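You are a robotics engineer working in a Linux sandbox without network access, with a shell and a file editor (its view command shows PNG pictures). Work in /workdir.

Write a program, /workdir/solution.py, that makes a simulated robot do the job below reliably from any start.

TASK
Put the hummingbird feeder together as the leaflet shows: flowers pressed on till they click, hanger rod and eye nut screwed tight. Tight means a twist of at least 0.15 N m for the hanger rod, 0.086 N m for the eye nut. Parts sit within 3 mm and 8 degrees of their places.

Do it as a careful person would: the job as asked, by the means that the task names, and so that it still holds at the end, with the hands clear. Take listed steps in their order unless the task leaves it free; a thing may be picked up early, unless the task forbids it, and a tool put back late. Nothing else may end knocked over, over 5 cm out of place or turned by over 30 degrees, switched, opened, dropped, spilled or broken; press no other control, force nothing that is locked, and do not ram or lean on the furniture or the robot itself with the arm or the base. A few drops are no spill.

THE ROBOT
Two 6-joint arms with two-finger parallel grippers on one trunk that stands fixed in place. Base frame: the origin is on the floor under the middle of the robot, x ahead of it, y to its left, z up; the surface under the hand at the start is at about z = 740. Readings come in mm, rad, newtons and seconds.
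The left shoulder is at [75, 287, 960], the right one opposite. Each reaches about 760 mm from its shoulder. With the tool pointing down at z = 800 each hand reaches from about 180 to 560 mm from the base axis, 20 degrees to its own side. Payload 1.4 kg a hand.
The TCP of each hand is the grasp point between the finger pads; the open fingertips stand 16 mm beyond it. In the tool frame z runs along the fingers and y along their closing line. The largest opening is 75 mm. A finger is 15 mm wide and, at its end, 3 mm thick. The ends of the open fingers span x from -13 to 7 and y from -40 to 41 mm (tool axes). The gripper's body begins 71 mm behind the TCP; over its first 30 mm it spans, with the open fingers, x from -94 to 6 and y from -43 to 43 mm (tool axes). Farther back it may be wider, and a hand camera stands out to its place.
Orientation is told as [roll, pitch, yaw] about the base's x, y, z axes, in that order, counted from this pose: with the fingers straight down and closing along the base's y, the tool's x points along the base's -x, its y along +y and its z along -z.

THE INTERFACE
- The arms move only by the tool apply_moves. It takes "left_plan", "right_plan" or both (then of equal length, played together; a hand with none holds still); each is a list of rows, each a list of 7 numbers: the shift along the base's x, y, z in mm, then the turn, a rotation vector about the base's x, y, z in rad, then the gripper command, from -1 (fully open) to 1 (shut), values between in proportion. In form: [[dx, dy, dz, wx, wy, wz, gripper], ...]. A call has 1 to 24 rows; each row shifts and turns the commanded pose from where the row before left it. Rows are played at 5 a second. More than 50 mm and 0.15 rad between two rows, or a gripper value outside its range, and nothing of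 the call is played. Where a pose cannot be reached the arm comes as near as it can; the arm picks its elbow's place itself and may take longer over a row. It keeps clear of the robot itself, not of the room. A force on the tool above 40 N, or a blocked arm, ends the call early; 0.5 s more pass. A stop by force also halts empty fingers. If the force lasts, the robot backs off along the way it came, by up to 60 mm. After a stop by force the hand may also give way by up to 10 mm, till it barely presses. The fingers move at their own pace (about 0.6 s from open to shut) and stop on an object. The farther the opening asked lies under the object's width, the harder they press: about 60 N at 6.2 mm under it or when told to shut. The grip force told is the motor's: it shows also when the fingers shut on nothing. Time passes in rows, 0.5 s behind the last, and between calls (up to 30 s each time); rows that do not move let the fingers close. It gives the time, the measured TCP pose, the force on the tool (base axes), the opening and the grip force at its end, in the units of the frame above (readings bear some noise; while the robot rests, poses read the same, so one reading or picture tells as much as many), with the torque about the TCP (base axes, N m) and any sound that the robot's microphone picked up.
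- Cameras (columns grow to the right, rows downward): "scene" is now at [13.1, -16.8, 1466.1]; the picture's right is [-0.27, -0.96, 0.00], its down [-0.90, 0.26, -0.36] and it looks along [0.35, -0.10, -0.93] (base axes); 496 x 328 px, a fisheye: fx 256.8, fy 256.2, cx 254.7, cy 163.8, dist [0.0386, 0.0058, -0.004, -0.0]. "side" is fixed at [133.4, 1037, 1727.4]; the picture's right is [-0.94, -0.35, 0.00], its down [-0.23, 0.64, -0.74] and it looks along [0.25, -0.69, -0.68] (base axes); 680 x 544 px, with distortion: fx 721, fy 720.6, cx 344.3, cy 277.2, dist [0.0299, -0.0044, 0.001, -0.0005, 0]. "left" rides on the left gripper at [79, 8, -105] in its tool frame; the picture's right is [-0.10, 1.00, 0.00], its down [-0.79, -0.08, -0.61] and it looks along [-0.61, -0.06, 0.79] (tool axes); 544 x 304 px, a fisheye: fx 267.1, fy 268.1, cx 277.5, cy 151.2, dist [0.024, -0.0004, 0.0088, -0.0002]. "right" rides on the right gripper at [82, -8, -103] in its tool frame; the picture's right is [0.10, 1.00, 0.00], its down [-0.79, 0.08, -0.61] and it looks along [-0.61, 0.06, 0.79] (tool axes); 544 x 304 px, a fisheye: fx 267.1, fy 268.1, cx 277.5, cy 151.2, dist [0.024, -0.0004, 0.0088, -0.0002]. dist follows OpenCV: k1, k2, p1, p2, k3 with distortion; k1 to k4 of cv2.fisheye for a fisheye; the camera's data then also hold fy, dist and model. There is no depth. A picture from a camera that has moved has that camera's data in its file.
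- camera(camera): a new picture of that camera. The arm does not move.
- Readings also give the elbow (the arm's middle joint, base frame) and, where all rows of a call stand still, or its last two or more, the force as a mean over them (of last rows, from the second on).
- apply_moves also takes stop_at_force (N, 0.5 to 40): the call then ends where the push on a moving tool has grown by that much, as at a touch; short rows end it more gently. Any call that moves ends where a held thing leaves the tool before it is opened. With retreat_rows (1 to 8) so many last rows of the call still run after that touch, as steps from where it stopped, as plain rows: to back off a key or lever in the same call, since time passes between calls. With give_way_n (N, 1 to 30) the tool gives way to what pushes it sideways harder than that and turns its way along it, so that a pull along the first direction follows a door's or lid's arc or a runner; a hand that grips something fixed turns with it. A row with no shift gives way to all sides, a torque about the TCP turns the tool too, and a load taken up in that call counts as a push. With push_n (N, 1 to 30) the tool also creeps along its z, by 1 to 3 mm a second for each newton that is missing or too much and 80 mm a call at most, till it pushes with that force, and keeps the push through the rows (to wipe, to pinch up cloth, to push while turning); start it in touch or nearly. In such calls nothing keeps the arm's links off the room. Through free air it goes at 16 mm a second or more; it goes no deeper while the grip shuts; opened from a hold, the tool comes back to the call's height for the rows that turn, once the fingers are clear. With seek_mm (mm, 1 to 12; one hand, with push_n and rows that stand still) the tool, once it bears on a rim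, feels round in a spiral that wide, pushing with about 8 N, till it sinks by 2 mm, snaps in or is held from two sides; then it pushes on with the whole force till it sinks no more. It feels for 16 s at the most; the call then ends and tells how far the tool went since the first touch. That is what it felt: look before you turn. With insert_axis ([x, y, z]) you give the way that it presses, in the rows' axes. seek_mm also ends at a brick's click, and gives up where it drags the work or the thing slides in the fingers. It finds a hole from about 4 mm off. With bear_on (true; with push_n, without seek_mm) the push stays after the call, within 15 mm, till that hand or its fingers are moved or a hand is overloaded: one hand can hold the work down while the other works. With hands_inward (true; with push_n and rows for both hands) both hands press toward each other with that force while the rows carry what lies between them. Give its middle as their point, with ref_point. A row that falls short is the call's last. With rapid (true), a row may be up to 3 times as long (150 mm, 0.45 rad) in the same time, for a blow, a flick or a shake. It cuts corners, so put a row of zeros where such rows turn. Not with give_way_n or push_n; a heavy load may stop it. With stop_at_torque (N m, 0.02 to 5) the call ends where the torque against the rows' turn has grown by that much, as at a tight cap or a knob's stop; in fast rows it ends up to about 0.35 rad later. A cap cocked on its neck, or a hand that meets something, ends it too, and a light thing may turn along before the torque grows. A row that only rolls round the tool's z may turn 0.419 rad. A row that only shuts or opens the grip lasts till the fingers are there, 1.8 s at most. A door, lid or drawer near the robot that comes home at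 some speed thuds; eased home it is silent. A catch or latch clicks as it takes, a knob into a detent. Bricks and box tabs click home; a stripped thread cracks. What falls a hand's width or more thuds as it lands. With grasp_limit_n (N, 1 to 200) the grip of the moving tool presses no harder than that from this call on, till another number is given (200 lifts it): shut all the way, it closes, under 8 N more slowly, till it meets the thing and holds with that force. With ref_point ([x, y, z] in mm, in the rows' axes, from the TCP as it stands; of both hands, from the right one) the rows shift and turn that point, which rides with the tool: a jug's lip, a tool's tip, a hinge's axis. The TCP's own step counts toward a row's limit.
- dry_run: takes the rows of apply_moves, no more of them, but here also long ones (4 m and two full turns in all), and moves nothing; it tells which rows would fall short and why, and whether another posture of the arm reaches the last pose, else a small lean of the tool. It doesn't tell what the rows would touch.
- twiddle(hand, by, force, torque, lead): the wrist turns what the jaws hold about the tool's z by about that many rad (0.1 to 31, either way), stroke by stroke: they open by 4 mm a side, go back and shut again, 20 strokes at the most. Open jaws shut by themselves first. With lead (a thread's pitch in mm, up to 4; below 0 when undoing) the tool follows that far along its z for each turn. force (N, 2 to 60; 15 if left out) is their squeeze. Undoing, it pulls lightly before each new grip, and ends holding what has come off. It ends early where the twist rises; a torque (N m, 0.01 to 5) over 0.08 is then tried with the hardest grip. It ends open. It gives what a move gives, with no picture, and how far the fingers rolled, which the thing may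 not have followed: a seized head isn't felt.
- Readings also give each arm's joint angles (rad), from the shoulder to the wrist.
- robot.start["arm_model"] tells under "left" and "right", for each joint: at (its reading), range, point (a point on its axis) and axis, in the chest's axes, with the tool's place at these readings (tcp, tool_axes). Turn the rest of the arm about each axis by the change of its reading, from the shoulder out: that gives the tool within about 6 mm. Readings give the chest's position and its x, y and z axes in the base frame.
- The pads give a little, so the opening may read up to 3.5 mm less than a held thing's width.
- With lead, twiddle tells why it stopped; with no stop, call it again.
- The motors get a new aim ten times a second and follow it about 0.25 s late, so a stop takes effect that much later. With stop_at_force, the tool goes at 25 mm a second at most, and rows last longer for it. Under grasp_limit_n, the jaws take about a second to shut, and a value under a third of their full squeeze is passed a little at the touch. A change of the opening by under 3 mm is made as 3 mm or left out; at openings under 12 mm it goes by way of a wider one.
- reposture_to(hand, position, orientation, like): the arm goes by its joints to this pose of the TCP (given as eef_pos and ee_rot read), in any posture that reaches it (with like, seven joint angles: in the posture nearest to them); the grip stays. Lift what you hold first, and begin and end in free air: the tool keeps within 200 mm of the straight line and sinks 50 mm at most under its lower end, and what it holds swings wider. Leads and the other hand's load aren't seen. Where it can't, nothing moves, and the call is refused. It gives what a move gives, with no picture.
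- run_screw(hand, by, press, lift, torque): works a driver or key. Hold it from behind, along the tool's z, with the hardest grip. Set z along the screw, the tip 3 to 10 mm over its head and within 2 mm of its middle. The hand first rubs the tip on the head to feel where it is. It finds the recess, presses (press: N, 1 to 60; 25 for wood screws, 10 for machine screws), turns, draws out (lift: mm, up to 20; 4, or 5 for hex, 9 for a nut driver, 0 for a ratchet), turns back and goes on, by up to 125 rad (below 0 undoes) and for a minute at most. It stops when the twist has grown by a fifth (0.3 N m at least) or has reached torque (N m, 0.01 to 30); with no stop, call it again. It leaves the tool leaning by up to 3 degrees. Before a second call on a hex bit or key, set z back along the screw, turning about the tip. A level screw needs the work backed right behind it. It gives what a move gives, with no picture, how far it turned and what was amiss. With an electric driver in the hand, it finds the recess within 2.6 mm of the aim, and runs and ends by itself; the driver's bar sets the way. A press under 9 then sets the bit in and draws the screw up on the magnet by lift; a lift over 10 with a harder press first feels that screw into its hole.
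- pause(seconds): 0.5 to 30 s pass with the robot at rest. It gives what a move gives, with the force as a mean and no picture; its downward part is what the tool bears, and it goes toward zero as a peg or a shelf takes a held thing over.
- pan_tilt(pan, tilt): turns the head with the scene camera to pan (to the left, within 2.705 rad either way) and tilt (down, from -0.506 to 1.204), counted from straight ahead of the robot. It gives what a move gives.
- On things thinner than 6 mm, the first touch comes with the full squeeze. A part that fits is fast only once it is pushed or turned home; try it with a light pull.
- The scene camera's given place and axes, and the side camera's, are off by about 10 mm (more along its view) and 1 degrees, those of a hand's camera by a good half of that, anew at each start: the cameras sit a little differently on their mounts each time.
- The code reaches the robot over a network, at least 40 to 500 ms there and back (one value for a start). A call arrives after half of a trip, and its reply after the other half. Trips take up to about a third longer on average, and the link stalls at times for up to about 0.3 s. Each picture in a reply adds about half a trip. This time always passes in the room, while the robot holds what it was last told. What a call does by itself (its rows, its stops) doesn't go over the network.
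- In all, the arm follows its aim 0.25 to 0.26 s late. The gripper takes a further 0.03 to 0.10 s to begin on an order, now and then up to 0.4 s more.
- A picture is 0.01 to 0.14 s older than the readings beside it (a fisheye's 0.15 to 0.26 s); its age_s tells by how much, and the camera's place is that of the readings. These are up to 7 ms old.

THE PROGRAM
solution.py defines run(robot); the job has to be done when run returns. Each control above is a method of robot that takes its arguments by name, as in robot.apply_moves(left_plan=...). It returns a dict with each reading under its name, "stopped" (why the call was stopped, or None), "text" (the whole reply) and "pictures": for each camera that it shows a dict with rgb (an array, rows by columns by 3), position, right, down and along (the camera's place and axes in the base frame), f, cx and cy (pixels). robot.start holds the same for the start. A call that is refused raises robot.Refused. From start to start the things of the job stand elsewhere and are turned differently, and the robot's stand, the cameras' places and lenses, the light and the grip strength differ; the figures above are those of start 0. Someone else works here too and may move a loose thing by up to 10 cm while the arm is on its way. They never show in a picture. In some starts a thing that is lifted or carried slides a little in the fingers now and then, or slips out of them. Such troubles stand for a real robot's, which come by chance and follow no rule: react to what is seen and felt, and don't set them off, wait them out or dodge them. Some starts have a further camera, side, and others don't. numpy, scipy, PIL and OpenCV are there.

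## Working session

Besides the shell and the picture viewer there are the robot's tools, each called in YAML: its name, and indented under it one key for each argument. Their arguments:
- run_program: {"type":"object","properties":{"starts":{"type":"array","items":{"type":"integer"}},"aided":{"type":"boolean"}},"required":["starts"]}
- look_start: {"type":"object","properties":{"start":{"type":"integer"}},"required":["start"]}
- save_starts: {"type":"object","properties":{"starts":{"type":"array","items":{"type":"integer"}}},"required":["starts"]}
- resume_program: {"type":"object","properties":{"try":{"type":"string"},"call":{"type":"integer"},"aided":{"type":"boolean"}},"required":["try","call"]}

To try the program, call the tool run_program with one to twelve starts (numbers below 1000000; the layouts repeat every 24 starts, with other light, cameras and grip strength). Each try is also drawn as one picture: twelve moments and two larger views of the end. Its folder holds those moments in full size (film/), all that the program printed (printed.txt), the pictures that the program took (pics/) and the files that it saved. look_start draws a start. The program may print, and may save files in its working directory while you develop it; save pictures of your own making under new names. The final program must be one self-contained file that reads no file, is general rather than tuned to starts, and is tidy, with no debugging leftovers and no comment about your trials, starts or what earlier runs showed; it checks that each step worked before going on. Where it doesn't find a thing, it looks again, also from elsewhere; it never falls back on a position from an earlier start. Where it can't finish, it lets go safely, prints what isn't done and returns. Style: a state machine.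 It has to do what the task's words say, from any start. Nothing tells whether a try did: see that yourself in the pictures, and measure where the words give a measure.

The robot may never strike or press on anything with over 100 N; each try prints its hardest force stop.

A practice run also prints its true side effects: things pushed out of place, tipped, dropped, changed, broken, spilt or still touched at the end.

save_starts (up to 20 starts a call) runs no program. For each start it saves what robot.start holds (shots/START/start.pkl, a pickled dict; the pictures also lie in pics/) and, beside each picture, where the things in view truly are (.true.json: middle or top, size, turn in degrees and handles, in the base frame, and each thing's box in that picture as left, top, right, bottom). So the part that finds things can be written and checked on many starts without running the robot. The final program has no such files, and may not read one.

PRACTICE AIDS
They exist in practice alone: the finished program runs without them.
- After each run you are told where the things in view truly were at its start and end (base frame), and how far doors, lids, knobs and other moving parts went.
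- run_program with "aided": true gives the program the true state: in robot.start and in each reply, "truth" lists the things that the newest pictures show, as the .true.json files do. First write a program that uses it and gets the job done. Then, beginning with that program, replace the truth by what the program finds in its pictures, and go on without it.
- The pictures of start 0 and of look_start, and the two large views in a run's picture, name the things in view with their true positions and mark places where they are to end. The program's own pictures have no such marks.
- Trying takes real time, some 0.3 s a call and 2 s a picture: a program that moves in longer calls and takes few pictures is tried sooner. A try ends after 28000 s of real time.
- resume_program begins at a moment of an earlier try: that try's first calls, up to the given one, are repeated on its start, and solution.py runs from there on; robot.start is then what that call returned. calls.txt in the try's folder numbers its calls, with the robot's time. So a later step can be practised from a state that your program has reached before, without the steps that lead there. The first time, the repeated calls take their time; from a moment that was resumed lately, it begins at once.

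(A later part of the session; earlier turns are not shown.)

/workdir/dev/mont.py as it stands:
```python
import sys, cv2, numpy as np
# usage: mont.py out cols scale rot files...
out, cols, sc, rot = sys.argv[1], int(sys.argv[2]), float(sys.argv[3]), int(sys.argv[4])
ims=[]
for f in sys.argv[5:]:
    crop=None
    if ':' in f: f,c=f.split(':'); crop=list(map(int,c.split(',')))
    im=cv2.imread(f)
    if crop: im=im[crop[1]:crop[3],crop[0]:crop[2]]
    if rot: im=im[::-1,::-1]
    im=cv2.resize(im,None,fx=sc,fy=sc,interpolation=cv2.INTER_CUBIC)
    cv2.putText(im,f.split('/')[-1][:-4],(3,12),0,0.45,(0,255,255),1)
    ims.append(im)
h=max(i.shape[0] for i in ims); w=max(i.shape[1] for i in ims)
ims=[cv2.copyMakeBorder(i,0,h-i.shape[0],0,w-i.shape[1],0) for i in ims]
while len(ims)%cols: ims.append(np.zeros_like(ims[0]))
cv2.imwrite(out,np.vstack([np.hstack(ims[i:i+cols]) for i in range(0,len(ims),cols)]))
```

View /workdir/runs/043_start406/film.png

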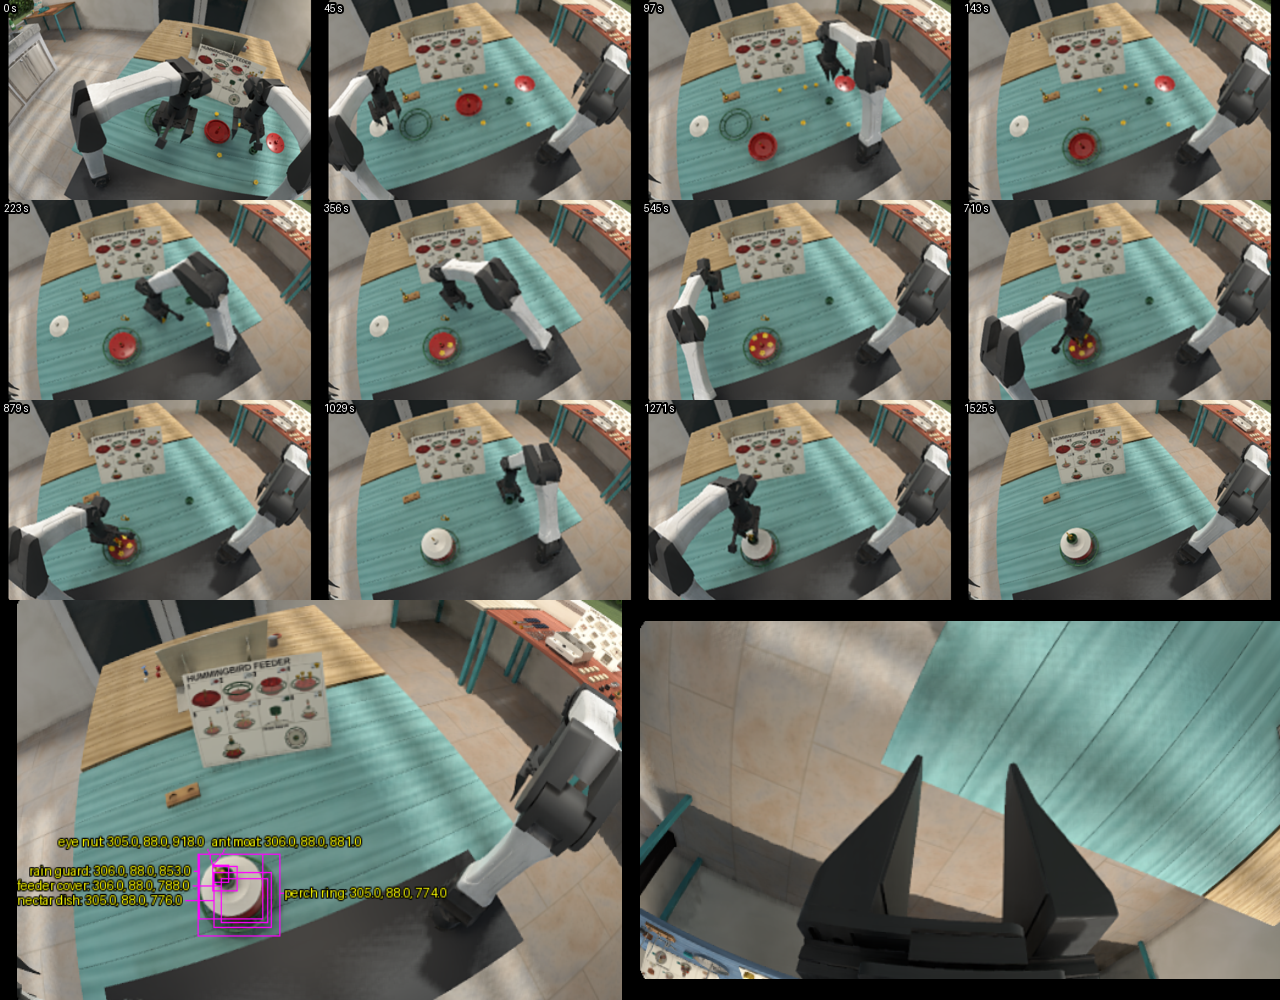

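```bash
cd /workdir && awk 'NF>4' runs/043_start409/calls.txt | head; awk '{t=$2; if($4=="reposture_to") printf "%s@%s ",$1,$2}' runs/043_start409/calls.txt; echo; cat runs/043_start409/pics/$(ls runs/043_start409/pics | grep json | sed -n 30p) | head -c 600; echo; cat dev/pics.py; python - <<'E'
import re
for run in ('043_start409','043_start406'):
    L=[l.split() for l in open(f'runs/{run}/calls.txt')]
    import glob,os
    P=sorted(p for p in os.listdir(f'runs/{run}/pics') if p.endswith('png') and not p.startswith('000'))
    C=[l for l in L if l[3]=='camera']; print(len(P),len(C))
    s='';last=None
    for p,c in zip(P,C):
        cam=p[4:-4]
        if cam!=last: s+=f' {cam}:{c[0]}@{c[1]}'
        last=cam
    print(run,s)
E
```

```text
1@2.1 2@4.3 54@114.2 102@212.7 165@349.1 232@490.4 290@615.9 312@703.0 365@812.5 367@818.9 428@949.5 453@1017.3 475@1080.5 496@1142.4 517@1204.3 544@1276.6 575@1348.9 627@1461.5 684@1586.9 718@1663.8 741@1728.4 765@1792.0 787@1853.4 812@1919.8 839@1989.9 
{"position": [250.1, 80.7, 943.3], "right": [0.8458, 0.5335, -0.0041], "down": [0.3706, -0.5821, 0.7238], "along": [0.3837, -0.6136, -0.6901], "f": 267.1, "cx": 277.5, "cy": 151.2, "fy": 268.1, "dist": [0.024, -0.0004, 0.0088, -0.0002], "model": "fisheye", "age_s": 0.228}
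# usage: pics.py cols scale crop(x0,y0,x1,y1|-) run:call,call ...  -> /tmp/m.png
import sys,os,subprocess; sys.path.insert(0,'/workdir/dev'); import replay
fs=[]
for a in sys.argv[4:]:
    run,ns=a.split(':'); L=replay.load('/workdir/runs/'+run)
    for n in ns.split(','):
        (c,p),=L[int(n)][2]['pictures'].items(); fs.append(p['file']+('' if sys.argv[3]=='-' else ':'+sys.argv[3]))
if os.path.exists('/tmp/m.png'): os.remove('/tmp/m.png')
subprocess.run(['python','/workdir/dev/mont.py','/tmp/m.png',sys.argv[1],sys.argv[2],'0']+fs)
171 171
043_start409  scene:4@6.7 right:9@18.9 left:22@49.5 right:133@281.7 left:369@824.5 right:663@1538.7
154 154
043_start406  scene:4@5.0 right:9@15.2 left:22@39.4 right:34@63.2 left:56@104.8 right:80@146.4 left:303@536.4 right:540@1021.2 left:594@1118.8
```

```bash
cd /workdir && cat > dev/upics.py <<'E'
# untraced runs: upics.py cols scale run:call,call ... (nearest camera call at or before) -> /tmp/m.png
import sys,os,subprocess
fs=[]
for a in sys.argv[3:]:
    run,ns=a.split(':'); d='/workdir/runs/'+run
    C=[int(l.split()[0]) for l in open(d+'/calls.txt') if l.split()[3]=='camera']
    P=sorted((p for p in os.listdir(d+'/pics') if p.endswith('png') and not p.startswith('000')),key=lambda p:int(p.split('_')[0]))
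    for n in ns.split(','): fs.append(d+'/pics/'+[p for c,p in zip(C,P) if c<=int(n)][-1])
subprocess.run(['python','/workdir/dev/mont.py','/tmp/m.png',sys.argv[1],sys.argv[2],'0']+fs)
E
for r in 286,316 360,370; do sed -n ${r}p runs/043_start409/calls.txt | awk '{printf "%s:%s:%s ",$1,$2,substr($4,1,3)}'; echo; done; python dev/upics.py 3 1 043_start409:289,300,311,315,362 043_start406:505
```

```text
286:608.7:app 287:610.6:app 288:613.4:app 289:613.9:cam 290:615.9:rep 291:620.0:app 292:624.0:app 293:624.4:cam 294:627.1:app 295:629.4:app 296:630.0:cam 297:633.0:app 298:633.5:cam 299:639.2:app 300:644.6:app 301:650.0:app 302:655.4:app 303:660.8:app 304:666.1:app 305:670.6:app 306:675.0:app 307:680.2:app 308:685.4:app 309:690.6:app 310:695.9:app 311:701.7:app 312:703.0:rep 313:705.0:app 314:708.8:app 315:711.1:app 316:711.5:cam 
360:803.1:app 361:805.0:app 362:807.1:app 363:809.9:app 364:810.5:cam 365:812.5:rep 366:817.7:app 367:818.9:rep 368:824.0:app 369:824.5:cam 370:827.3:app 
```

View /tmp/m.png

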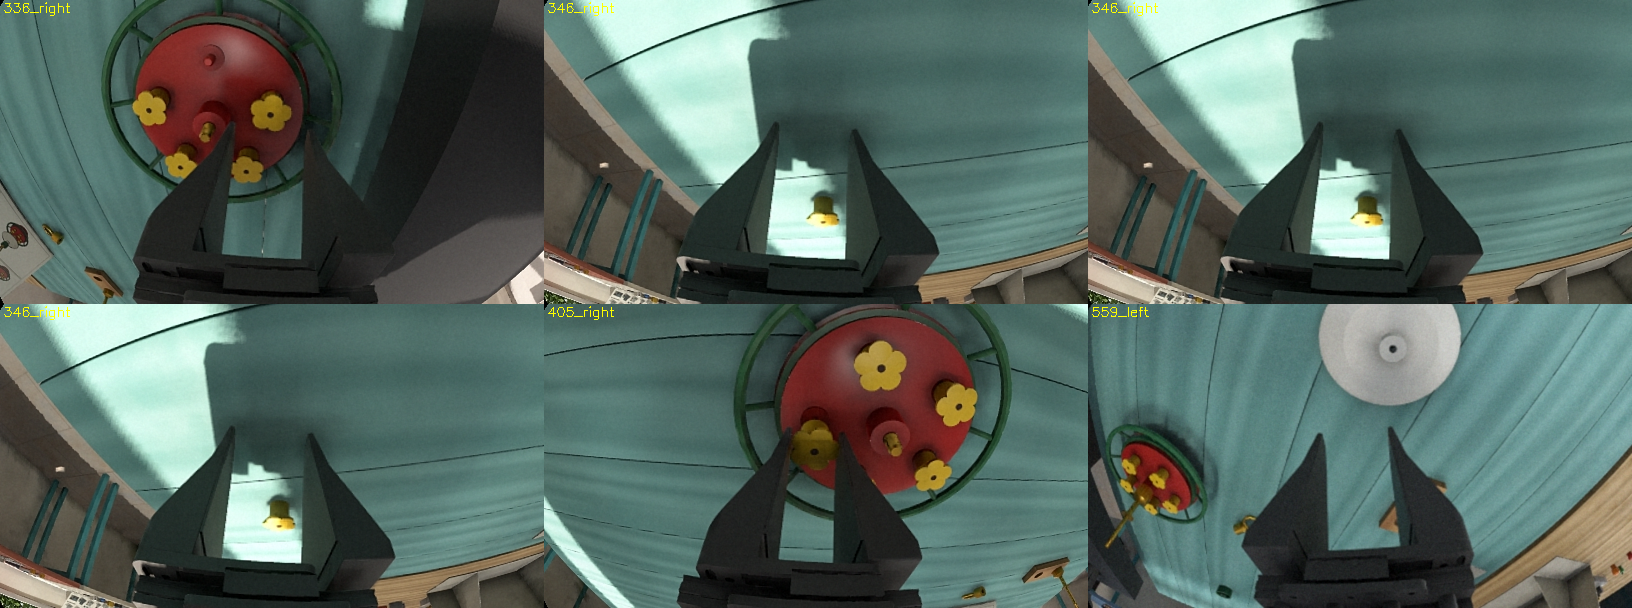

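```bash
cd /workdir && ls src dev bak | head -80 && wc -l src/*.py && cat src/p9_job.py
```

```text
bak:
src_019
src_020
src_021
src_023
src_023b
src_032
src_033
src_036
src_037
src_038
src_039
src_040
src_042

dev:
W.pkl
again.py
armerr.py
armerr2.py
base0.py
batch.py
blk.py
build.py
bundle.py
camfit.py
ck.py
cls.py
collect.py
devlog.py
drops.py
ed.py
fake.py
finger.pkl
fingerfit.py
glare.py
glare2.py
head.py
idle.py
jumps.py
kin.py
kp.py
lay.py
lifts.py
lint.py
logger.py
lost.py
mont.py
ovl.py
pics.py
press.py
replay.py
rests.py
restsc.py
resume.py
rp.py
seg.py
seg2.py
segev.py
segsum.py
segvar.py
shapes_par.py
slip.py
stat.py
synth.py
t_brass.py
t_leaf.py
t_nut.py
t_nutfit.py
t_red.py
t_rod.py
t_room.py
t_sc.py
t_survey.py
tight.py
tows.py
trace.py
upics.py
vis0.py
vis1.py
   195 src/p1_geometry.py
   378 src/p2_vision.py
   152 src/p3_parts.py
   211 src/p4_world.py
   273 src/p5_sight.py
   147 src/p6_room.py
   228 src/p7_arm.py
   334 src/p8_plan.py
   617 src/p9_job.py
  2535 total


# ---------------------------------------------------------------- the job

PARKED = (-1.15, 250, 1000)
SURVEY = ((-0.35, 250, 950, 0, 0, -0.5), (0.15, 380, 930, 0.15, 0.3, 0.4), (0.75, 280, 950, 0, -0.2, -0.3),
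          (0.65, 420, 900, 0, 0.1, 0.5))
SWEEP = [(swing, radius, 940, tilt) for radius, tilt in ((260, 0), (430, 0.15))
         for swing in (0.9, 0.3, -0.3, -0.9, -1.5)[::1 if tilt else -1]]
HEAD_VIEWS = ((0.4, 1.0), (-0.4, 1.0), (1.1, 1.1), (-1.1, 1.1))
SEARCH = [(None, way) for way in HEAD_VIEWS] + [(side, where) for side in reversed(SIDES) for where in SWEEP]
SQUEEZE, HARDEST = 40, 200
MISSES = np.mgrid[-5:5.01:0.25, -5:5.01:0.25].reshape(2, -1).T
TRIES_PER_STEP = 32
DETOUR, RISKY = 1.5, 1.2
STRAY = 100  # how far a missing part may be from where it was last seen


class Thread:
    """A thread of a length in rad, with the twists that have been read while screwing it.

    The twist to be read when it is tight allows for the wrist's friction. It is had only if the hand pushes down
    hard enough, since nothing but the table holds the dish.
    """

    def __init__(self, length, twist, push):
        self.length, self.twist, self.tight_push = length, twist, push
        self.turned, self.strokes, self.twists = 0.0, 0, []

    def seated(self):
        return max(self.twists[-3:], default=0) > 0.16

    def tight(self):
        return sum(twist >= self.twist for twist in self.twists[-6:]) >= 2

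    def push(self):
        slipping = sum(0.16 < twist < self.twist for twist in self.twists[-12:])
        return min(self.tight_push + 1.5 * slipping, 28) if self.seated() else 10


class Step:
    """One step of the leaflet.

    The part goes on the part of an earlier step. Above that part's origin it meets its pin at the entry height, if it
    is no farther off than the capture, sinks to the loose height, and is pressed or screwed down to the seat height.
    """

    def __init__(self, body, on=None, heights=(0, 0, 0), capture=1.1, guides=(), offset=(0, 0), thread=None):
        self.body, self.support, self.level = body, on and on.body, on.level + on.seat if on else TABLE_Z
        self.entry, self.loose, self.seat = heights
        self.capture, self.guides, self.offset, self.thread = capture, guides, np.array([*offset[:2], 0.0]), thread
        self.clear = 14 + (self.entry if body.kind is FLOWER or not on else on.body.kind.height)
        self.pushes = (10, 16, 22, 28) if body.kind is FLOWER else (3,)
        self.done = False
        self.tries = 0

    def place(self, height):
        return act(self.support.T, self.offset) + height * UP


def leaflet(bodies):
    dish, ring, cover, *flowers, rod, guard, moat, nut = bodies
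    base = Step(dish)
    lid = Step(cover, base, (73, 35.8, 35.8), guides=(dish, ring))
    hanger = Step(rod, base, (73, 67.5, 59.8), guides=(cover,), thread=Thread(37, 0.28, 19))
    pegs = circle(PEG_CIRCLE, 5)
    return [base, Step(ring, base, (35.6, 23.7, 23.7), 2.2, (dish,)), lid,
            *(Step(flower, lid, (14.6, 9.5, 8), 0.9, (cover,), peg) for flower, peg in zip(flowers, pegs)),
            hanger, Step(guard, hanger, (90, 36.8, 36.8), guides=(rod, cover)),
            Step(moat, hanger, (105, 70.8, 70.8), guides=(guard, rod)),
            Step(nut, hanger, (105, 100, 94), guides=(guard, moat, rod), thread=Thread(37, 0.21, 12))]


class Job:
    """The state machine: each state does its work and returns the next state."""

    def __init__(self, robot):
        self.rig = Rig(robot)
        self.world, self.sight, self.arms = self.rig.world, self.rig.sight, self.rig.arms
        self.steps = leaflet(self.world.bodies)
        self.step, self.dish = self.steps[0], self.steps[0].body
        self.room = self.planner = self.arm = self.body = self.grasp = None
        self.rest = self.spot = self.up = self.draws = None
        self.astray = False
        self.search = iter(SEARCH)

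    def run(self):
        state = self.survey
        while state:
            try:
                state = state()
            except (Trouble, self.rig.robot.Refused) as trouble:
                print(f"Trouble: {trouble}.")
                self.step.tries += 1
                if self.step.tries < TRIES_PER_STEP + 6:
                    state = self.recover
                else:
                    state = self.let_go if self.world.held() else None
        left = [step.body.kind.name for step in self.steps if not step.done]
        print("Not done: " + ", ".join(left) + "." if left else "The feeder is put together.")

    # ------------------------------------------------------------ states

    def survey(self):
        """Finds the parts from the head, then lets each hand's camera calibrate its arm on them."""
        for side, arm in self.arms.items():
            arm.reposture(stance(side, *PARKED))
        views = [self.look_from_head(*way) for way in HEAD_VIEWS[:2]]
        self.room = Room(self.world, views)
        for side in reversed(SIDES):
            arm, located = self.use(side), 0
            for where in SURVEY:
                self.go(stance(side, *where))
                for span in (19, FULL_OPENING) * (located < 2):
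                    arm.set_fingers(span)
                    located += self.sight.locate_camera(self.rig.picture(side, masked=False), arm.opening)
                self.look()
        self.room = Room(self.world, views)
        self.planner = Planner(self.world, self.room)
        return self.choose

    def choose(self):
        """Decides what comes next."""
        step = next((step for step in self.steps if not step.done), None)
        if step is None or step.tries > TRIES_PER_STEP:
            return self.finish
        self.step, self.body, self.grasp, self.spot = step, step.body, None, None
        step.tries += 1
        if self.astray:
            return self.find_feeder
        if step.body is self.dish:
            return self.find if self.dish.lost else self.make_room
        if step.body.fitted:
            return self.regrip
        if step.body.kind is FLOWER:
            self.take_nearest_flower()
        if self.body.lost:
            return self.find
        return self.prepare([None, 0] if self.body.rest == 0 else [next_rest(self.body), self.body.rest])

    def make_room(self):
        """Clears a place that both hands can work at and stands the dish there."""
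        planner = self.planner
        if planner.site is None or planner.aversion(np.r_[planner.site, TABLE_Z]) > 1 and not self.dish.fitted:
            planner.choose_site(self.dish)
        for body in self.world.bodies[1:]:
            if body.T is not None and not body.fitted and planner.spare(body, planner.site) < STRAY * body.lost:
                self.body = body
                return self.find if body.lost else self.prepare([body.rest])
        if norm(self.dish.T[:2, 3] - planner.site) > 15:
            self.spot = planner.site
            return self.prepare([0])
        self.dish.fitted = self.step.done = True
        return self.choose

    def find(self):
        """Goes on with the search for a lost part: from the head, then with each hand's camera from all round.

        If that is in vain, it may have been taken for another part that has only been seen from afar.
        """
        for side, where in self.search:
            if self.use(side):
                self.arm.span = FULL_OPENING
                self.go(stance(side, *where))
                self.look(any_rest=True)
            else:
                self.look_from_head(*where, any_rest=True)
            if not self.body.lost:
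                return self.choose
        self.search = iter(SEARCH)
        for other in self.world.known():
            if not other.sure:
                self.look_closely(other, any_rest=True)
            if not self.body.lost:
                return self.choose
        self.sight.disproved.clear()
        self.body.socketed = self.body.kind is ROD and not self.body.socketed
        raise Trouble(f"the {self.body.kind.name} is nowhere to be seen")

    def find_feeder(self):
        """Looks from the head for what has been built so far; room has to be made round it anew."""
        self.use(None)
        for way in HEAD_VIEWS:
            view = self.look_from_head(*way)
            for body in reversed(self.world.known()):
                if body.fitted and body.kind.radius > 60 and self.sight.follow_feeder(view, body, 40):
                    self.astray = self.steps[0].done = False
                    self.dish.fitted = len(self.world.built()) > 1
                    self.planner.site = self.dish.T[:2, 3].copy() if self.dish.fitted else None
                    return self.choose
        raise Trouble("the feeder is nowhere to be seen")

    def inspect(self):
        """Takes a near look at a part that has only been seen from afar, or for one that has just been set down."""
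        self.look_closely(self.body, any_rest=self.body.lost)
        return self.choose

    def tow(self):
        """Draws a part that is too far off for a grasp toward the arm, with the shut fingertips bearing on it."""
        body, grasp, arm = self.body, self.grasp, self.use(self.grasp.side)
        arm.span = grasp.opening
        self.go_to(grasp.hover(body.T))
        self.sighted(body)
        self.approach(body)
        arm.glide(grasp.tool(body.T), pace=0.12, free=False)
        self.look(body)
        arm.settle(grasp.tool(body.T), grasp.hold.in_tool, np.diag([1.5, 1.5, 2, 0.03, 0.03, 0.05]), tries=3)
        arm.dip(grasp.hold.in_tool, 14)
        start = arm.tool()
        for draw in self.draws:
            if not arm.haul(shifted(start, draw), 0.1, 6, press=3):
                break
        drawn = (arm.tool() - start)[:3, 3] * [1, 1, 0]
        self.world.place(body, shifted(body.T, drawn), 9 * RESTING + FIRM + 0.1 * SPIN)
        body.sure = False
        self.raise_by(40)
        return self.inspect

    def pick(self):
        """Grasps a part that lies on the table and lifts it."""
        body, arm, lay = self.body, self.use(self.grasp.side), self.body.rest
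        for _ in range(4):
            arm.span = self.grasp.opening
            self.go_to(self.grasp.hover(body.T))
            self.sighted(body)
            grasp = self.planner.grasp(body, [arm.side], self.rest, like=self.grasp)
            if grasp is None or body.rest != lay:
                return self.choose
            self.grasp = grasp
            off = difference(grasp.hover(body.T), arm.tool())
            if norm(off[:3]) < 14 and norm(off[3:]) < 0.12 and arm.span == grasp.opening:
                break
        else:
            raise Trouble(f"the {body.kind.name} is not where it seems")
        self.approach(body)
        hold = grasp.hold
        short = -5 * arm.dip_way(hold.in_tool)[0] * hold.low
        arm.glide(shifted(grasp.tool(body.T), short + way_out(grasp.R)), pace=0.12, free=False)
        self.look(body)
        arm.settle(shifted(grasp.tool(body.T), short), hold.in_tool, np.diag([1, 1, 0.8, 0.02, 0.02, 0.04]), tries=4)
        if hold.low:
            arm.dip(hold.in_tool, 11)
        lift = 52 if body.socketed else 28
        self.close_on(body)
        self.up = arm.tool()[2, :3]
        self.raise_by(lift)
        self.sighted(body)
        return self.fit if self.rest is None else self.set_down

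    def set_down(self):
        """Sets the held part down where, and so that, it can be taken better."""
        body, arm, world = self.body, self.arm, self.world
        stays_on_side = body.kind.on_side(body.rest) and self.rest == body.rest

        def up():
            return self.up if stays_on_side else rest_up(body.kind, self.rest, body.T[:3, :3])

        def goal(height):
            resting = self.planner.resting(body, up())
            return pose(rot_z(rotvec(R @ resting[:3, :3].T)[2]), [*spot, height]) @ resting

        fitters = self.fitters()
        taker = arm.side if arm.side in fitters else fitters[0]
        spot, R = self.planner.berth(body, up(), self.rest, self.grasp.opening, taker, self.spot)
        self.go_to(goal(24))
        self.look(body)
        arm.glide(goal(4))
        arm.settle(goal(4), body.T[:3, 3], np.diag([4, 4, 2, 0.02, 0.02, 0.1]), tries=2)
        if arm.tool()[2, 3] > goal(12)[2, 3]:
            self.planner.shunned.append([*spot, TABLE_Z])
            raise Trouble(f"something is in the way of the {body.kind.name}")
        arm.glide(goal(-2.5), pace=0.06, free=False)
        self.release()
        tilt, height = body.kind.rests[self.rest]
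        R = body.T[:3, :3]
        level = math.cos(tilt) * UP + math.sin(tilt) * unit(R[:, 2] * [1, 1, 0])
        world.place(body, pose(turn_onto(R[:, 2], level) @ R, [*body.T[:2, 3], TABLE_Z + height]),
                    3 * RESTING + FIRM + 0.05 * SPIN)
        body.rest, body.sure = self.rest, self.rest == 0
        self.withdraw(body)
        return self.inspect if body.lost else self.choose

    def fit(self):
        """Brings the held part over its pin and lowers it there, feeling round for the pin if it misses."""
        step, body, arm = self.step, self.body, self.arm
        R = self.planner.fitting_turn(step, arm.side, body.T, [step.place(step.clear), step.place(step.seat)],
                                      self.grasp.opening, [body])
        if R is None:
            raise Trouble(f"the {body.kind.name} can't be fitted as it is held")
        aside = R[:2, 1] * (body.kind.radius + 25) * (body.kind in (COVER, GUARD))
        aside *= np.sign(aside @ (arm.tool()[:2, 3] - step.place(0)[:2]))
        self.rig.clicked = False
        for spread in (0.9, 1.8):
            self.go_to(self.upright(R, step.clear, aside))
            step.support.turn_known = False
            self.sighted(body, *step.guides)
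            arm.glide(self.upright(R, step.clear))
            if self.feel_for_pin(R, spread):
                if step.thread:
                    step.thread.turned = 0.0
                return self.screw if step.thread else self.press if body.kind is FLOWER else self.leave
            arm.glide(self.upright(R, step.clear), pace=0.12, free=False)
< truncated lines 394-414 >
        while angle < room - 0.05 and not thread.tight():
            stride = min(0.12 if thread.seated() else room / 4, room - angle)
            arm.swivel(start, axis, -angle, -angle - stride, force=-thread.push() * UP)
            angle += stride
            thread.twists.append(arm.twist())
        thread.turned += angle
        thread.strokes += 1
        arm.push(arm.q, np.zeros(3))
        self.world.blur(self.world.doubt(self.world.built(), (6 if thread.seated() else 0.7) * RESTING))
        self.release(wide=True)
        self.tie(np.interp(thread.turned, [0, thread.length], [step.loose, step.seat]), 2)
        if thread.strokes > thread.length and not thread.tight():
            raise Trouble(f"the {self.body.kind.name} does not get tight")
        return self.leave if thread.tight() else self.regrip

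    def regrip(self):
        """Takes hold anew of a part that is on its pin but not yet fast."""
        step, body, hold, sides = self.step, self.body, HOLDS[self.body.kind][0], self.fitters()
        arm = self.arm if self.arm and self.arm.side in sides else self.use(sides[0])
        opening = self.wide_opening()
        headings = AROUND if hold.closing is None else azimuth(body.T[:3, :3] @ hold.closing) + np.array([-PI, PI]) / 2
        R = self.planner.fitting_turn(step, arm.side, pose(DOWN, hold.in_tool), [act(body.T, hold.point)], opening,
                                      self.world.built(), headings)
        if R is None:
            raise Trouble(f"no hand can get at the {body.kind.name}")
        self.grasp = grasp = Grasp(arm.side, body.kind, hold, R, body.T, opening)
        if norm(grasp.tool(body.T)[:3, 3] - arm.tool()[:3, 3]) < 15:
            arm.refresh()
            back = wrap(azimuth(R[:, 0]) - azimuth(arm.tool()[:, 0]) - PI + 0.5) + PI - 0.5
            arm.swivel(grasp.tool(body.T), body.T[:3, 3], -back, 0)
        else:
            arm.span = opening
            self.go_to(grasp.hover(body.T))
            self.sighted(body, *step.guides)
            self.approach(body, *step.guides)
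            arm.glide(grasp.tool(body.T), pace=0.15, free=False)
        self.look(body, *step.guides)
        arm.settle(grasp.tool(body.T), hold.in_tool, np.diag([1, 1, 2, 0.02, 0.02, 0.06]), tries=3)
        self.close_on(body)
        return self.screw if step.thread else self.press

    def leave(self):
        """Lets go of a part that is home and checks that it sits at its height."""
        step, body = self.step, self.body
        if body.hand:
            self.release()
        self.withdraw(body, *step.guides)
        if self.over_support()[2] > step.seat + 3.5:
            raise Trouble(f"the {body.kind.name} sits too high")
        self.tie(step.seat, 0.3)
        step.done = True
        self.planner.failed, self.planner.shunned = [], []
        if body.kind is FLOWER:
            step.support.take_on(body, step.offset + step.seat * UP)
        if all(other.done for other in self.steps if other.body.kind is FLOWER):
            for other in self.world.built():
                other.turn_matters, other.turn_known, other.extras = False, False, []
        return self.choose

    def recover(self):
        """Brings the hand back to an empty, raised state after any trouble."""
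        step, arm, body = self.step, self.arm, self.world.held()
        if self.planner is None:
            return self.survey
        if arm is None:
            return self.choose
        if self.grasp:
            self.planner.failed.append(self.grasp)
        if step.thread:
            step.thread.twists.clear()
        arm.push(arm.q, np.zeros(3))
        if body and arm.opening < self.grasp.hold.width - 4.5:
            self.release()
            body.lost, body.sure = not body.fitted, body.fitted
        elif body and not body.fitted:
            self.raise_by(max(10, 0 if self.rest is not None else step.clear - self.over_support()[2]))
            self.rest, self.spot = body.rest, None
            return self.set_down
        elif body:
            self.release(wide=True)
        elif self.grasp and arm.span < self.grasp.opening:
            if arm.opening < 1:
                self.body.lost, self.body.sure, self.body.fitted = self.body.fitted, False, False
            arm.set_fingers(self.grasp.opening)
        if arm.tool()[2, 3] < TABLE_Z + 230:
            self.raise_by(45)
        self.look(any_rest=True)
        return self.choose

    def let_go(self):
        """Lowers a part that can be brought nowhere till it bears on something, and leaves it there."""
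        arm, body = self.arm, self.world.held()
        self.world.detach(body)
        count = min(24, int((act(body.T, body.kind.cloud())[:, 2].min() - TABLE_Z) / 15) + 2)
        self.rig.call("apply_moves", **{arm.side + "_plan": [[0, 0, -15, 0, 0, 0, 1]] * count}, stop_at_force=10)
        arm.sync(arm.q, exact=False)
        arm.set_fingers(self.grasp.opening)
        self.raise_by(90)
        return self.finish

    def finish(self):
        """Takes the hands clear."""
        self.use(None)

    # ------------------------------------------------------------ helpers

    def prepare(self, rests):
        """Plans a grasp for fitting the part (None) or for setting it down in a rest; later ones mean more handling."""
        least = np.inf
        for detour, rest in enumerate(rests):
            grasp = self.planner.grasp(self.body, self.fitters() if rest is None else SIDES, rest)
            if grasp and grasp.risk + self.step.tries * DETOUR * detour < least:
                self.grasp, self.rest, least = grasp, rest, grasp.risk
        tow = self.planner.tow(self.body) if least > RISKY and self.body.sure else None
        if tow:
            self.grasp, self.draws = tow
            return self.tow
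        if self.grasp and (self.body.sure or self.grasp.R[2, 2] < -0.85):
            return self.pick
        if not self.body.sure:
            return self.inspect
        self.body.sure = False
        raise Trouble(f"no hand can get at the {self.body.kind.name}")

    def fitters(self):
        """The arms that have room to work at the place of the part in hand, or else the one that has the most."""
        step = next(step for step in self.steps if step.body is self.body)
        hold, site, room = HOLDS[step.body.kind][0], self.dish.T[:2, 3] if self.dish.fitted else self.planner.site, {}
        height = step.level + (step.entry if step.thread else step.clear) + hold.point[2] + hold.in_tool[2]
        for side in SIDES:
            out = unit(site - arm_base(side)[:2])
            R = turns(rot_z, [azimuth(out)] if step.thread else AROUND) @ DOWN
            room[side] = slack(self.planner.joints(side, stacked(R, [*(site + out * norm(step.offset)), height]))).max()
        return [side for side in SIDES if room[side] > min(0.1, max(room.values()) - 0.04)]

    def take_nearest_flower(self):
        """The flowers are alike, so the handiest one is taken for the next peg."""
        waiting = [step for step in self.steps if step.body.kind is FLOWER and not step.body.fitted]
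        site = self.dish.T[:2, 3]
        nearest = min(waiting, key=lambda step: np.inf if step.body.lost else norm(step.body.T[:2, 3] - site))
        self.step.body, nearest.body = nearest.body, self.step.body
        self.body = self.step.body

    def over_support(self):
        return self.world.pose(self.body)[:3, 3] - self.step.place(0)

    def upright(self, R, height, offset=(0, 0)):
        """The tool's pose, turned about like R, that holds the part upright at this height over its place."""
        held = self.body.T
        R = turn_onto(R @ held[:3, 2], UP) @ R
        return pose(R, self.step.place(height) + [*offset, 0] - R @ held[:3, 3])

    def approach(self, body, *guides):
        """Brings the open hand near its hold in stages, looking after each and making good a miss before going on."""
        arm, grasp, out = self.arm, self.grasp, way_out(self.grasp.R)
        arm.glide(grasp.hover(body.T))
        for _ in range(5):
            off = arm.tool()[:3, 3] - grasp.tool(body.T)[:3, 3]
            aligned = norm(off - (off @ out) * out) < 4.5
            if aligned and off @ out < 30:
                break
            arm.glide(shifted(grasp.tool(body.T), max(22, off @ out - 38 * aligned) * out))
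            self.sighted(body, *guides)

    def feel_for_pin(self, R, spread):
        """Taps the held part down where its pin most likely is, given the misses so far; returns whether it went on.

        The feeder has to be seen under any part but the guard, which hides it.
        """
        step, distances = self.step, np.linalg.norm(MISSES, axis=1)
        belief = np.exp(-0.5 * (distances / spread) ** 2) + 0.03 * np.exp(-0.5 * (distances / 2.5) ** 2)
        catches = 0.9 / (1 + np.exp((np.linalg.norm(MISSES[:, None] - MISSES, axis=-1) - step.capture) / 0.2))
        for attempt in range(8):
            self.arm.glide(self.upright(R, step.entry + 5.5), pace=0.11, free=attempt == 0)
            if set(self.look(self.body, *step.guides)).isdisjoint(step.guides) and self.body.kind is not GUARD:
                break
            if self.tap(R, MISSES[np.argmax(catches @ belief)]):
                return True
            belief *= 1 - catches[np.argmin(np.linalg.norm(MISSES - self.over_support()[:2], axis=1))]
            self.look(self.body, *step.guides)
        return False

    def tap(self, R, offset):
        """Lowers the held part at this offset from its pin, easing it where it catches; returns whether it went on."""
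        step, arm, origin = self.step, self.arm, self.body.T[:3, 3]
        way = arm.dip_way(origin)[0]
        tolerance = np.diag([0.35 * step.capture] * 2 + [1, 0.015, 0.015, 0.15])
        tolerance[:3, 2] = 1.6 * way
        arm.settle(shifted(self.upright(R, step.entry, offset), -3.8 * way), origin, tolerance, tries=8)
        arm.dip(origin, self.over_support()[2] - step.entry + 7)
        if self.over_support()[2] > step.entry - 2.2:
            return False
        for aside in (self.over_support(), *circle(2, 4)):
            arm.glide(self.upright(R, step.loose - 2, aside[:2]), pace=0.1, force=-2 * UP)
            height = self.over_support()[2]
            self.body.fitted = height < step.loose + max(2.8, 0.3 * (step.entry - step.loose))
            if self.body.fitted or height > step.entry - 12:
                break
            arm.glide(self.upright(R, height + 5), pace=0.1, free=False)
        return self.body.fitted

    def tie(self, height, doubt):
        """Takes in that the fitted part stands upright on its pin at this height."""
        world, step = self.world, self.step
        play = (0.1, 0.002) if step.thread else (1.2 if step.body.kind is RING else 0.15, 0.01)
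        world.blur(world.doubt([step.body], [1, 1, 8, 0.05, 0.05, 0], act(step.body.T, self.grasp.hold.point)))
        T, H = world.relative(world.body_frame(step.support), world.body_frame(step.body))
        error = np.r_[step.offset + height * UP - T[:3, 3], np.cross(T[:3, 2], UP)[:2]]
        world.require(H[:5], error, np.array([play[0], play[0], doubt, play[1], play[1]]))

    def close_on(self, body):
        """Shuts the fingers, which draw the part to their middle."""
        world, arm, hold = self.world, self.arm, self.grasp.hold
        arm.set_fingers(0, HARDEST if body.fitted and self.step.thread else SQUEEZE)
        if not hold.width - 4.5 < arm.opening < min(self.grasp.opening - 6, hold.width + 8):
            raise Trouble(f"the fingers have not closed on the {body.kind.name}")
        world.attach(body, arm.side)
        self.search = iter(SEARCH)
        point = act(body.T, hold.point)
        if not body.fitted:
            world.blur(world.doubt([body], [0.4, 2, 0.3, 0.02, 0.1 if hold.low else 0.015, 0.06], point))
        world.require(world.rows(body.slot, lever(point - body.T[:3, 3]))[1:2], -point[1:2],
                      1.0 if body.fitted else 0.5 if body.kind in (FLOWER, NUT) else 0.15)

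    def wide_opening(self):
        """An opening in which the fingers can turn round the part."""
        return 11 + (32.4 if self.body.kind is NUT else HOLDS[self.body.kind][0].width + 3)

    def release(self, wide=False):
        body = self.world.held()
        self.world.detach(body)
        self.arm.set_fingers(self.wide_opening() if wide else self.grasp.opening)

    def withdraw(self, body, *others):
        """Draws the open hand off a part and looks at it."""
        self.arm.glide(self.grasp.hover(body.T, self.arm.tool()), pace=0.18)
        self.world.blur(self.world.doubt([body], [0.5, 0.5, 1, 0.01, 0.01, 0]) * body.fitted)
        self.look(body, *others)

    def use(self, side):
        """Parks the other arm and returns this one."""
        if self.arm is not None and self.arm.side != side:
            self.go(stance(self.arm.side, *PARKED))
        self.arm = self.arms.get(side)
        return self.arm

    def go(self, q):
        arm, load = self.arm, self.world.held()
        if load is None:
            arm.refresh()
        path = self.room.route(arm.side, np.clip(q, Q_LOW, Q_HIGH), max(arm.opening, arm.span), load)
        arm.follow(path, pace=0.5 if load else 0.8)

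    def go_to(self, tool):
        self.go(self.arm.chain.reach(tool))

    def raise_by(self, height):
        self.arm.haul(shifted(self.arm.tool(), height * UP), 0.15, 9)

    def look(self, *first, any_rest=False):
        return self.study(self.rig.picture(self.arm.side), first, any_rest)

    def look_closely(self, body, any_rest=False):
        arm = self.use(nearer_side(body))
        tool, arm.span = self.planner.viewpoint(arm.side, body), FULL_OPENING
        if tool is not None:
            self.go_to(tool)
            self.look(body, any_rest=any_rest)
        if not body.sure:
            self.sight.give_up(body)
            self.planner.shunned.append((arm.tool() @ arm.chain.mount())[:3, 3])

    def look_from_head(self, pan, tilt, any_rest=False):
        self.rig.call("pan_tilt", pan=pan, tilt=tilt)
        view = self.rig.picture("scene")
        self.study(view, (), any_rest)
        return view

    def study(self, view, first, any_rest):
        seen = self.sight.track(view, first)
        return seen + self.sight.search(view, [body for body in self.world.bodies if body.lost], any_rest)

    def sighted(self, body, *guides):
        """Takes a picture that has to show one at least of the guides, and the part unless it is merely hidden."""
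        seen = self.look(body, *guides)
        if guides and not any(guide in seen for guide in guides):
            self.astray = True
            raise Trouble("the feeder is not to be seen where it should be")
        if body not in seen and (body.hand or body.lost or not body.sure):
            raise Trouble(f"the {body.kind.name} is not to be seen where it should be")


def run(robot):
    Job(robot).run()
```

```bash
cd /workdir && cat src/p7*.py
```

```text
# ---------------------------------------------------------------- moving the arms

TRAIL = np.array([5, 22, 17, 11, 11, 11]) * 1e-3      # how far friction lets each joint trail its command
SCATTER = np.array([1.5, 3, 4, 3, 1.8, 2]) * 1e-3
STIFFNESS = np.array([80, 80, 80, 10, 10, 10]) * 1e3  # N mm / rad
SUBSETS = [np.flatnonzero(bits) for bits in itertools.product((0, 1), repeat=6)][1:]
FULL_OPENING = 75.0
STALE_ROWS = 180


def effort(side, q, force):
    """The joint commands, beyond q, with which the TCP pushes with this force."""
    return 0 if force is None else forward(side, q)[1][:3].T @ force / STIFFNESS


class Arm:
    """Commands one soft arm so that its joints, rather than its commands, end where they are wanted."""

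    def __init__(self, rig, side):
        self.rig, self.side, self.chain = rig, side, rig.world.chains[side]
        self.trail = np.array([-TRAIL, TRAIL])
        self.way = np.zeros(6)
        self.span = FULL_OPENING
        self.sync(self.q, exact=False)

    @property
    def q(self):
        return self.chain.q

    @property
    def opening(self):
        return self.rig.reading[self.side + "_gripper_width"]

    def tool(self):
        return self.chain.tool()

    def sync(self, aim, exact):
        self.aim, self.command = aim.copy(), forward(self.side, aim)[0]
        self.rows = 0 if exact else STALE_ROWS

    def refresh(self):
        """The robot's own command creeps off the one that is kept here, so it is set anew from time to time."""
        if self.rows >= STALE_ROWS:
            self.reposture(np.clip(self.aim, Q_LOW + 0.01, Q_HIGH - 0.01))

    def reposture(self, q):
        """Goes to these joint angles by the robot's own means, after which the command is known exactly."""
        T = forward(self.side, q)[0]
        R = T[:3, :3] @ DOWN
        angles = [math.atan2(R[2, 1], R[2, 2]), -math.asin(R[2, 0]), azimuth(R[:, 0])]
        stop = self.rig.call("reposture_to", hand=self.side, position=T[:3, 3].tolist(), orientation=angles,
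                             like=np.insert(q, 2, 0).tolist())
        if not stop:
            self.sync(q, exact=True)

    def strides(self, a, b):
        """The fewest rows, as a fraction, in which the tool gets from one set of joint angles to another."""
        step = forward(self.side, (a + b) / 2)[1] @ (b - a)
        return max(norm(step[:3]) / 46, norm(step[3:]) / 0.14, abs(b - a).max() / 0.16)

    def play(self, aims, **options):
        """Plays joint commands as rows. The robot rounds rows, so they are rounded here and the rest is carried on."""
        rows = []
        for aim in np.clip(aims, Q_LOW + 0.005, Q_HIGH - 0.005):
            for part in np.linspace(self.aim, aim, int(self.strides(self.aim, aim)) + 2)[1:]:
                step = difference(forward(self.side, part)[0], self.command)
                step = np.r_[step[:3].round(1), step[3:].round(3)]
                self.command, self.aim = nudged(self.command, step), part
                rows.append([*step.tolist(), round(1 - 2 * self.span / FULL_OPENING, 3)])
        self.rows += len(rows)
        for first in range(0, len(rows), 24):
            stop = self.rig.call("apply_moves", **{self.side + "_plan": rows[first:first + 24]}, **options)
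            if stop:
                self.refresh()
                raise Trouble(stop)

    def set_fingers(self, span, squeeze=None):
        self.span = float(np.clip(span, 0, FULL_OPENING))
        self.play([self.aim] * 4, **({"grasp_limit_n": squeeze} if squeeze else {}))

    def allowance(self, way):
        return self.trail.mean(0) + way * (self.trail[1] - self.trail[0]) / 2

    def learn(self, before, way):
        """Learns the friction from the joints that have just moved in free air."""
        for j in np.flatnonzero((abs(way) > 0.99) & ((self.q - before) * way > 0.002)):
            end = int(way[j] > 0)
            miss = self.aim[j] - self.q[j] - self.trail[end, j]
            miss = np.clip(miss, -0.012, 0.012) * (abs(miss) < 0.03)
            self.trail[end, j] += 0.6 * miss
            self.trail[1 - end, j] += 0.3 * miss
        half = np.clip((self.trail[1] - self.trail[0]) / 2, 0.6 * TRAIL, 1.6 * TRAIL)
        self.trail = np.clip(self.trail.mean(0), -0.03, 0.03) + np.outer([-1, 1], half)

    def follow(self, goals, pace=0.7, force=None, free=True):
        """Goes through these joint angles, easing in and out, and pushes with the given force on top."""
        points = np.array([self.q, *goals])
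        marks = np.cumsum([0] + [self.strides(a, b) + 1e-6 for a, b in zip(points, points[1:])])
        calls = int(marks[-1] / pace / 18) + 1
        speeds = np.minimum(1, (np.arange(int(marks[-1] / calls / pace) + 4) + 1) / 3)
        speeds *= np.minimum(1, np.arange(len(speeds), 0, -1) ** 1.3 / 6)
        for call in range(calls):
            before = last = self.q
            aims = []
            for mark in (call + np.cumsum(speeds) / speeds.sum()) * marks[-1] / calls:
                goal = np.array([np.interp(mark, marks, column) for column in points.T])
                self.way = np.clip(self.way + (goal - last) / 0.002, -1, 1)
                aims.append(goal + self.allowance(self.way) + effort(self.side, goal, force))
                last = goal
            self.play(aims + aims[-1:])
            if free and force is None:
                self.learn(before, self.way)

    def push(self, q, force):
        """Changes the push at these joint angles smoothly to this force."""
        end = q + effort(self.side, q, force)
        self.play([*np.linspace(self.aim, end, 5)[1:], end])

    def trace(self, tools, pace, **options):
        self.follow([self.chain.reach(T) for T in tools], pace, **options)

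    def glide(self, T, pace=0.25, **options):
        """Moves the tool along a straight line."""
        start = self.tool()
        step = difference(T, start)
        count = int(max(norm(step[:3]) / 12, norm(step[3:]) / 0.08)) + 1
        self.trace([nudged(start, step * (k + 1) / count) for k in range(count)], pace, **options)

    def haul(self, T, pace, short, press=0):
        """Glides to a pose, pulling harder where friction and load hold it back; returns whether it got that near."""
        way = unit((T - self.tool())[:3, 3])
        for pull in (0, 1.5, 3, 5):
            self.glide(T, pace, force=pull * way - press * UP)
            if (T - self.tool())[:3, 3] @ way < short:
                return True
        return False

    def swivel(self, T, axis, start, end, **options):
        """Takes the tool through the poses that T has when turned about an upright axis from one angle to another."""
        angles = np.linspace(start, end, int(abs(end - start) / 0.1) + 2)[1:]
        self.trace([pose(rot_z(angle), axis) @ shifted(T, -axis) for angle in angles], 0.85, **options)

    def twist(self):
        """The torque against a clockwise turn, the wrist's own friction included."""
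        return self.rig.reading[self.side + "_moment"][2]

    def trim(self, error, point, tolerance):
        """Takes out a small error in the pose of a point on the tool, with as few joints as will do it."""
        J = np.linalg.solve(tolerance, lever(point - self.tool()[:3, 3]) @ forward(self.side, self.q)[1])
        error, best = np.linalg.solve(tolerance, error), None
        for joints in SUBSETS:
            A = J[:, joints]
            turn = np.linalg.solve(A.T @ A + 20 * np.eye(len(joints)), A.T @ error)
            cost = norm(error - A @ turn) ** 2 + norm(A * SCATTER[joints]) ** 2
            if best is None or cost < best[0]:
                best = cost, joints, turn
        _, joints, turn = best
        change = np.zeros(6)
        change[joints] = turn
        if abs(change).max() > 0.03:
            self.follow([self.q + change], pace=0.08)
        else:
            self.jog(change)

    def jog(self, change):
        """Turns joints by a hair, with a kick to break them loose."""
        before, self.way = self.q, np.sign(change)
        aim = before + change + self.allowance(self.way)
        self.play([aim + self.way * np.clip(0.006 - abs(change) / 2, 0, 1), aim, aim])
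        self.learn(before, self.way)
        stuck = (self.q - before) * self.way < 0.0008
        self.trail += 0.0015 * np.array([np.minimum(self.way, 0), np.maximum(self.way, 0)]) * stuck

    def settle(self, goal, point, tolerance, tries=6):
        """Trims the tool's pose till a point on it, given in the tool's frame, is as near its goal as asked."""
        for allowed in [1] * tries + [2] * 4:
            at = self.tool() @ pose(t=point)
            error = difference(goal @ pose(t=point), at)
            if abs(np.linalg.solve(tolerance, error)).max() < allowed:
                break
            self.trim(error, at[:3, 3], tolerance)

    def dip_way(self, point):
        """How a point on the tool moves, for each mm that it sinks, when only the shoulder turns."""
        T, J = forward(self.side, self.q + self.chain.offsets(self.q))
        way = lever(T[:3, :3] @ point)[:3] @ J[:, 1]
        return way / -way[2], -1 / way[2]

    def dip(self, point, depth):
        """Lowers the hand by about this depth, or till it bears on something.

        Only the shoulder turns, so that friction keeps the other joints just where they are.
        """
        self.way, turn = np.array([0, 1.0, 0, 0, 0, 0]), self.dip_way(point)[1]
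        aim, goal = self.q + self.allowance(self.way), self.q[1] + depth * turn
        for further in (depth, 3, 3, 3):
            start, aim = aim, aim + self.way * further * turn
            self.play([*np.linspace(start, aim, int(further / 1.5) + 2), aim])
            if goal - self.q[1] < 3.8 * turn or self.rig.reading[self.side + "_force"][2] > 2.5:
                break


class Rig:
    """The robot, with all that it has learnt from its readings and pictures."""

    def __init__(self, robot):
        self.robot, self.reading = robot, robot.start
        self.clicked = False
        self.world = World(robot.start)
        self.sight = Sight(self.world)
        self.arms = {side: Arm(self, side) for side in SIDES}

    def call(self, control, **arguments):
        """Makes a call and returns why it has ended early, if it has; both arms' commands are then where they rest."""
        self.reading = getattr(self.robot, control)(**arguments)
        self.clicked |= bool(re.search("heard:.*(snap|click)", self.reading["text"]))
        stop = self.reading["stopped"] or ("the arm has fallen short" if "out of reach" in self.reading["text"] else "")
        for side, arm in self.arms.items():
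            self.world.follow(side, joints_read(side, self.reading))
            if stop:
                arm.sync(arm.q, exact=False)
        return stop

    def picture(self, name, masked=True):
        picture = self.robot.camera(camera=name)["pictures"][name]
        return self.sight.view(name, picture, self.arms[name].opening if masked and name in SIDES else None)
```

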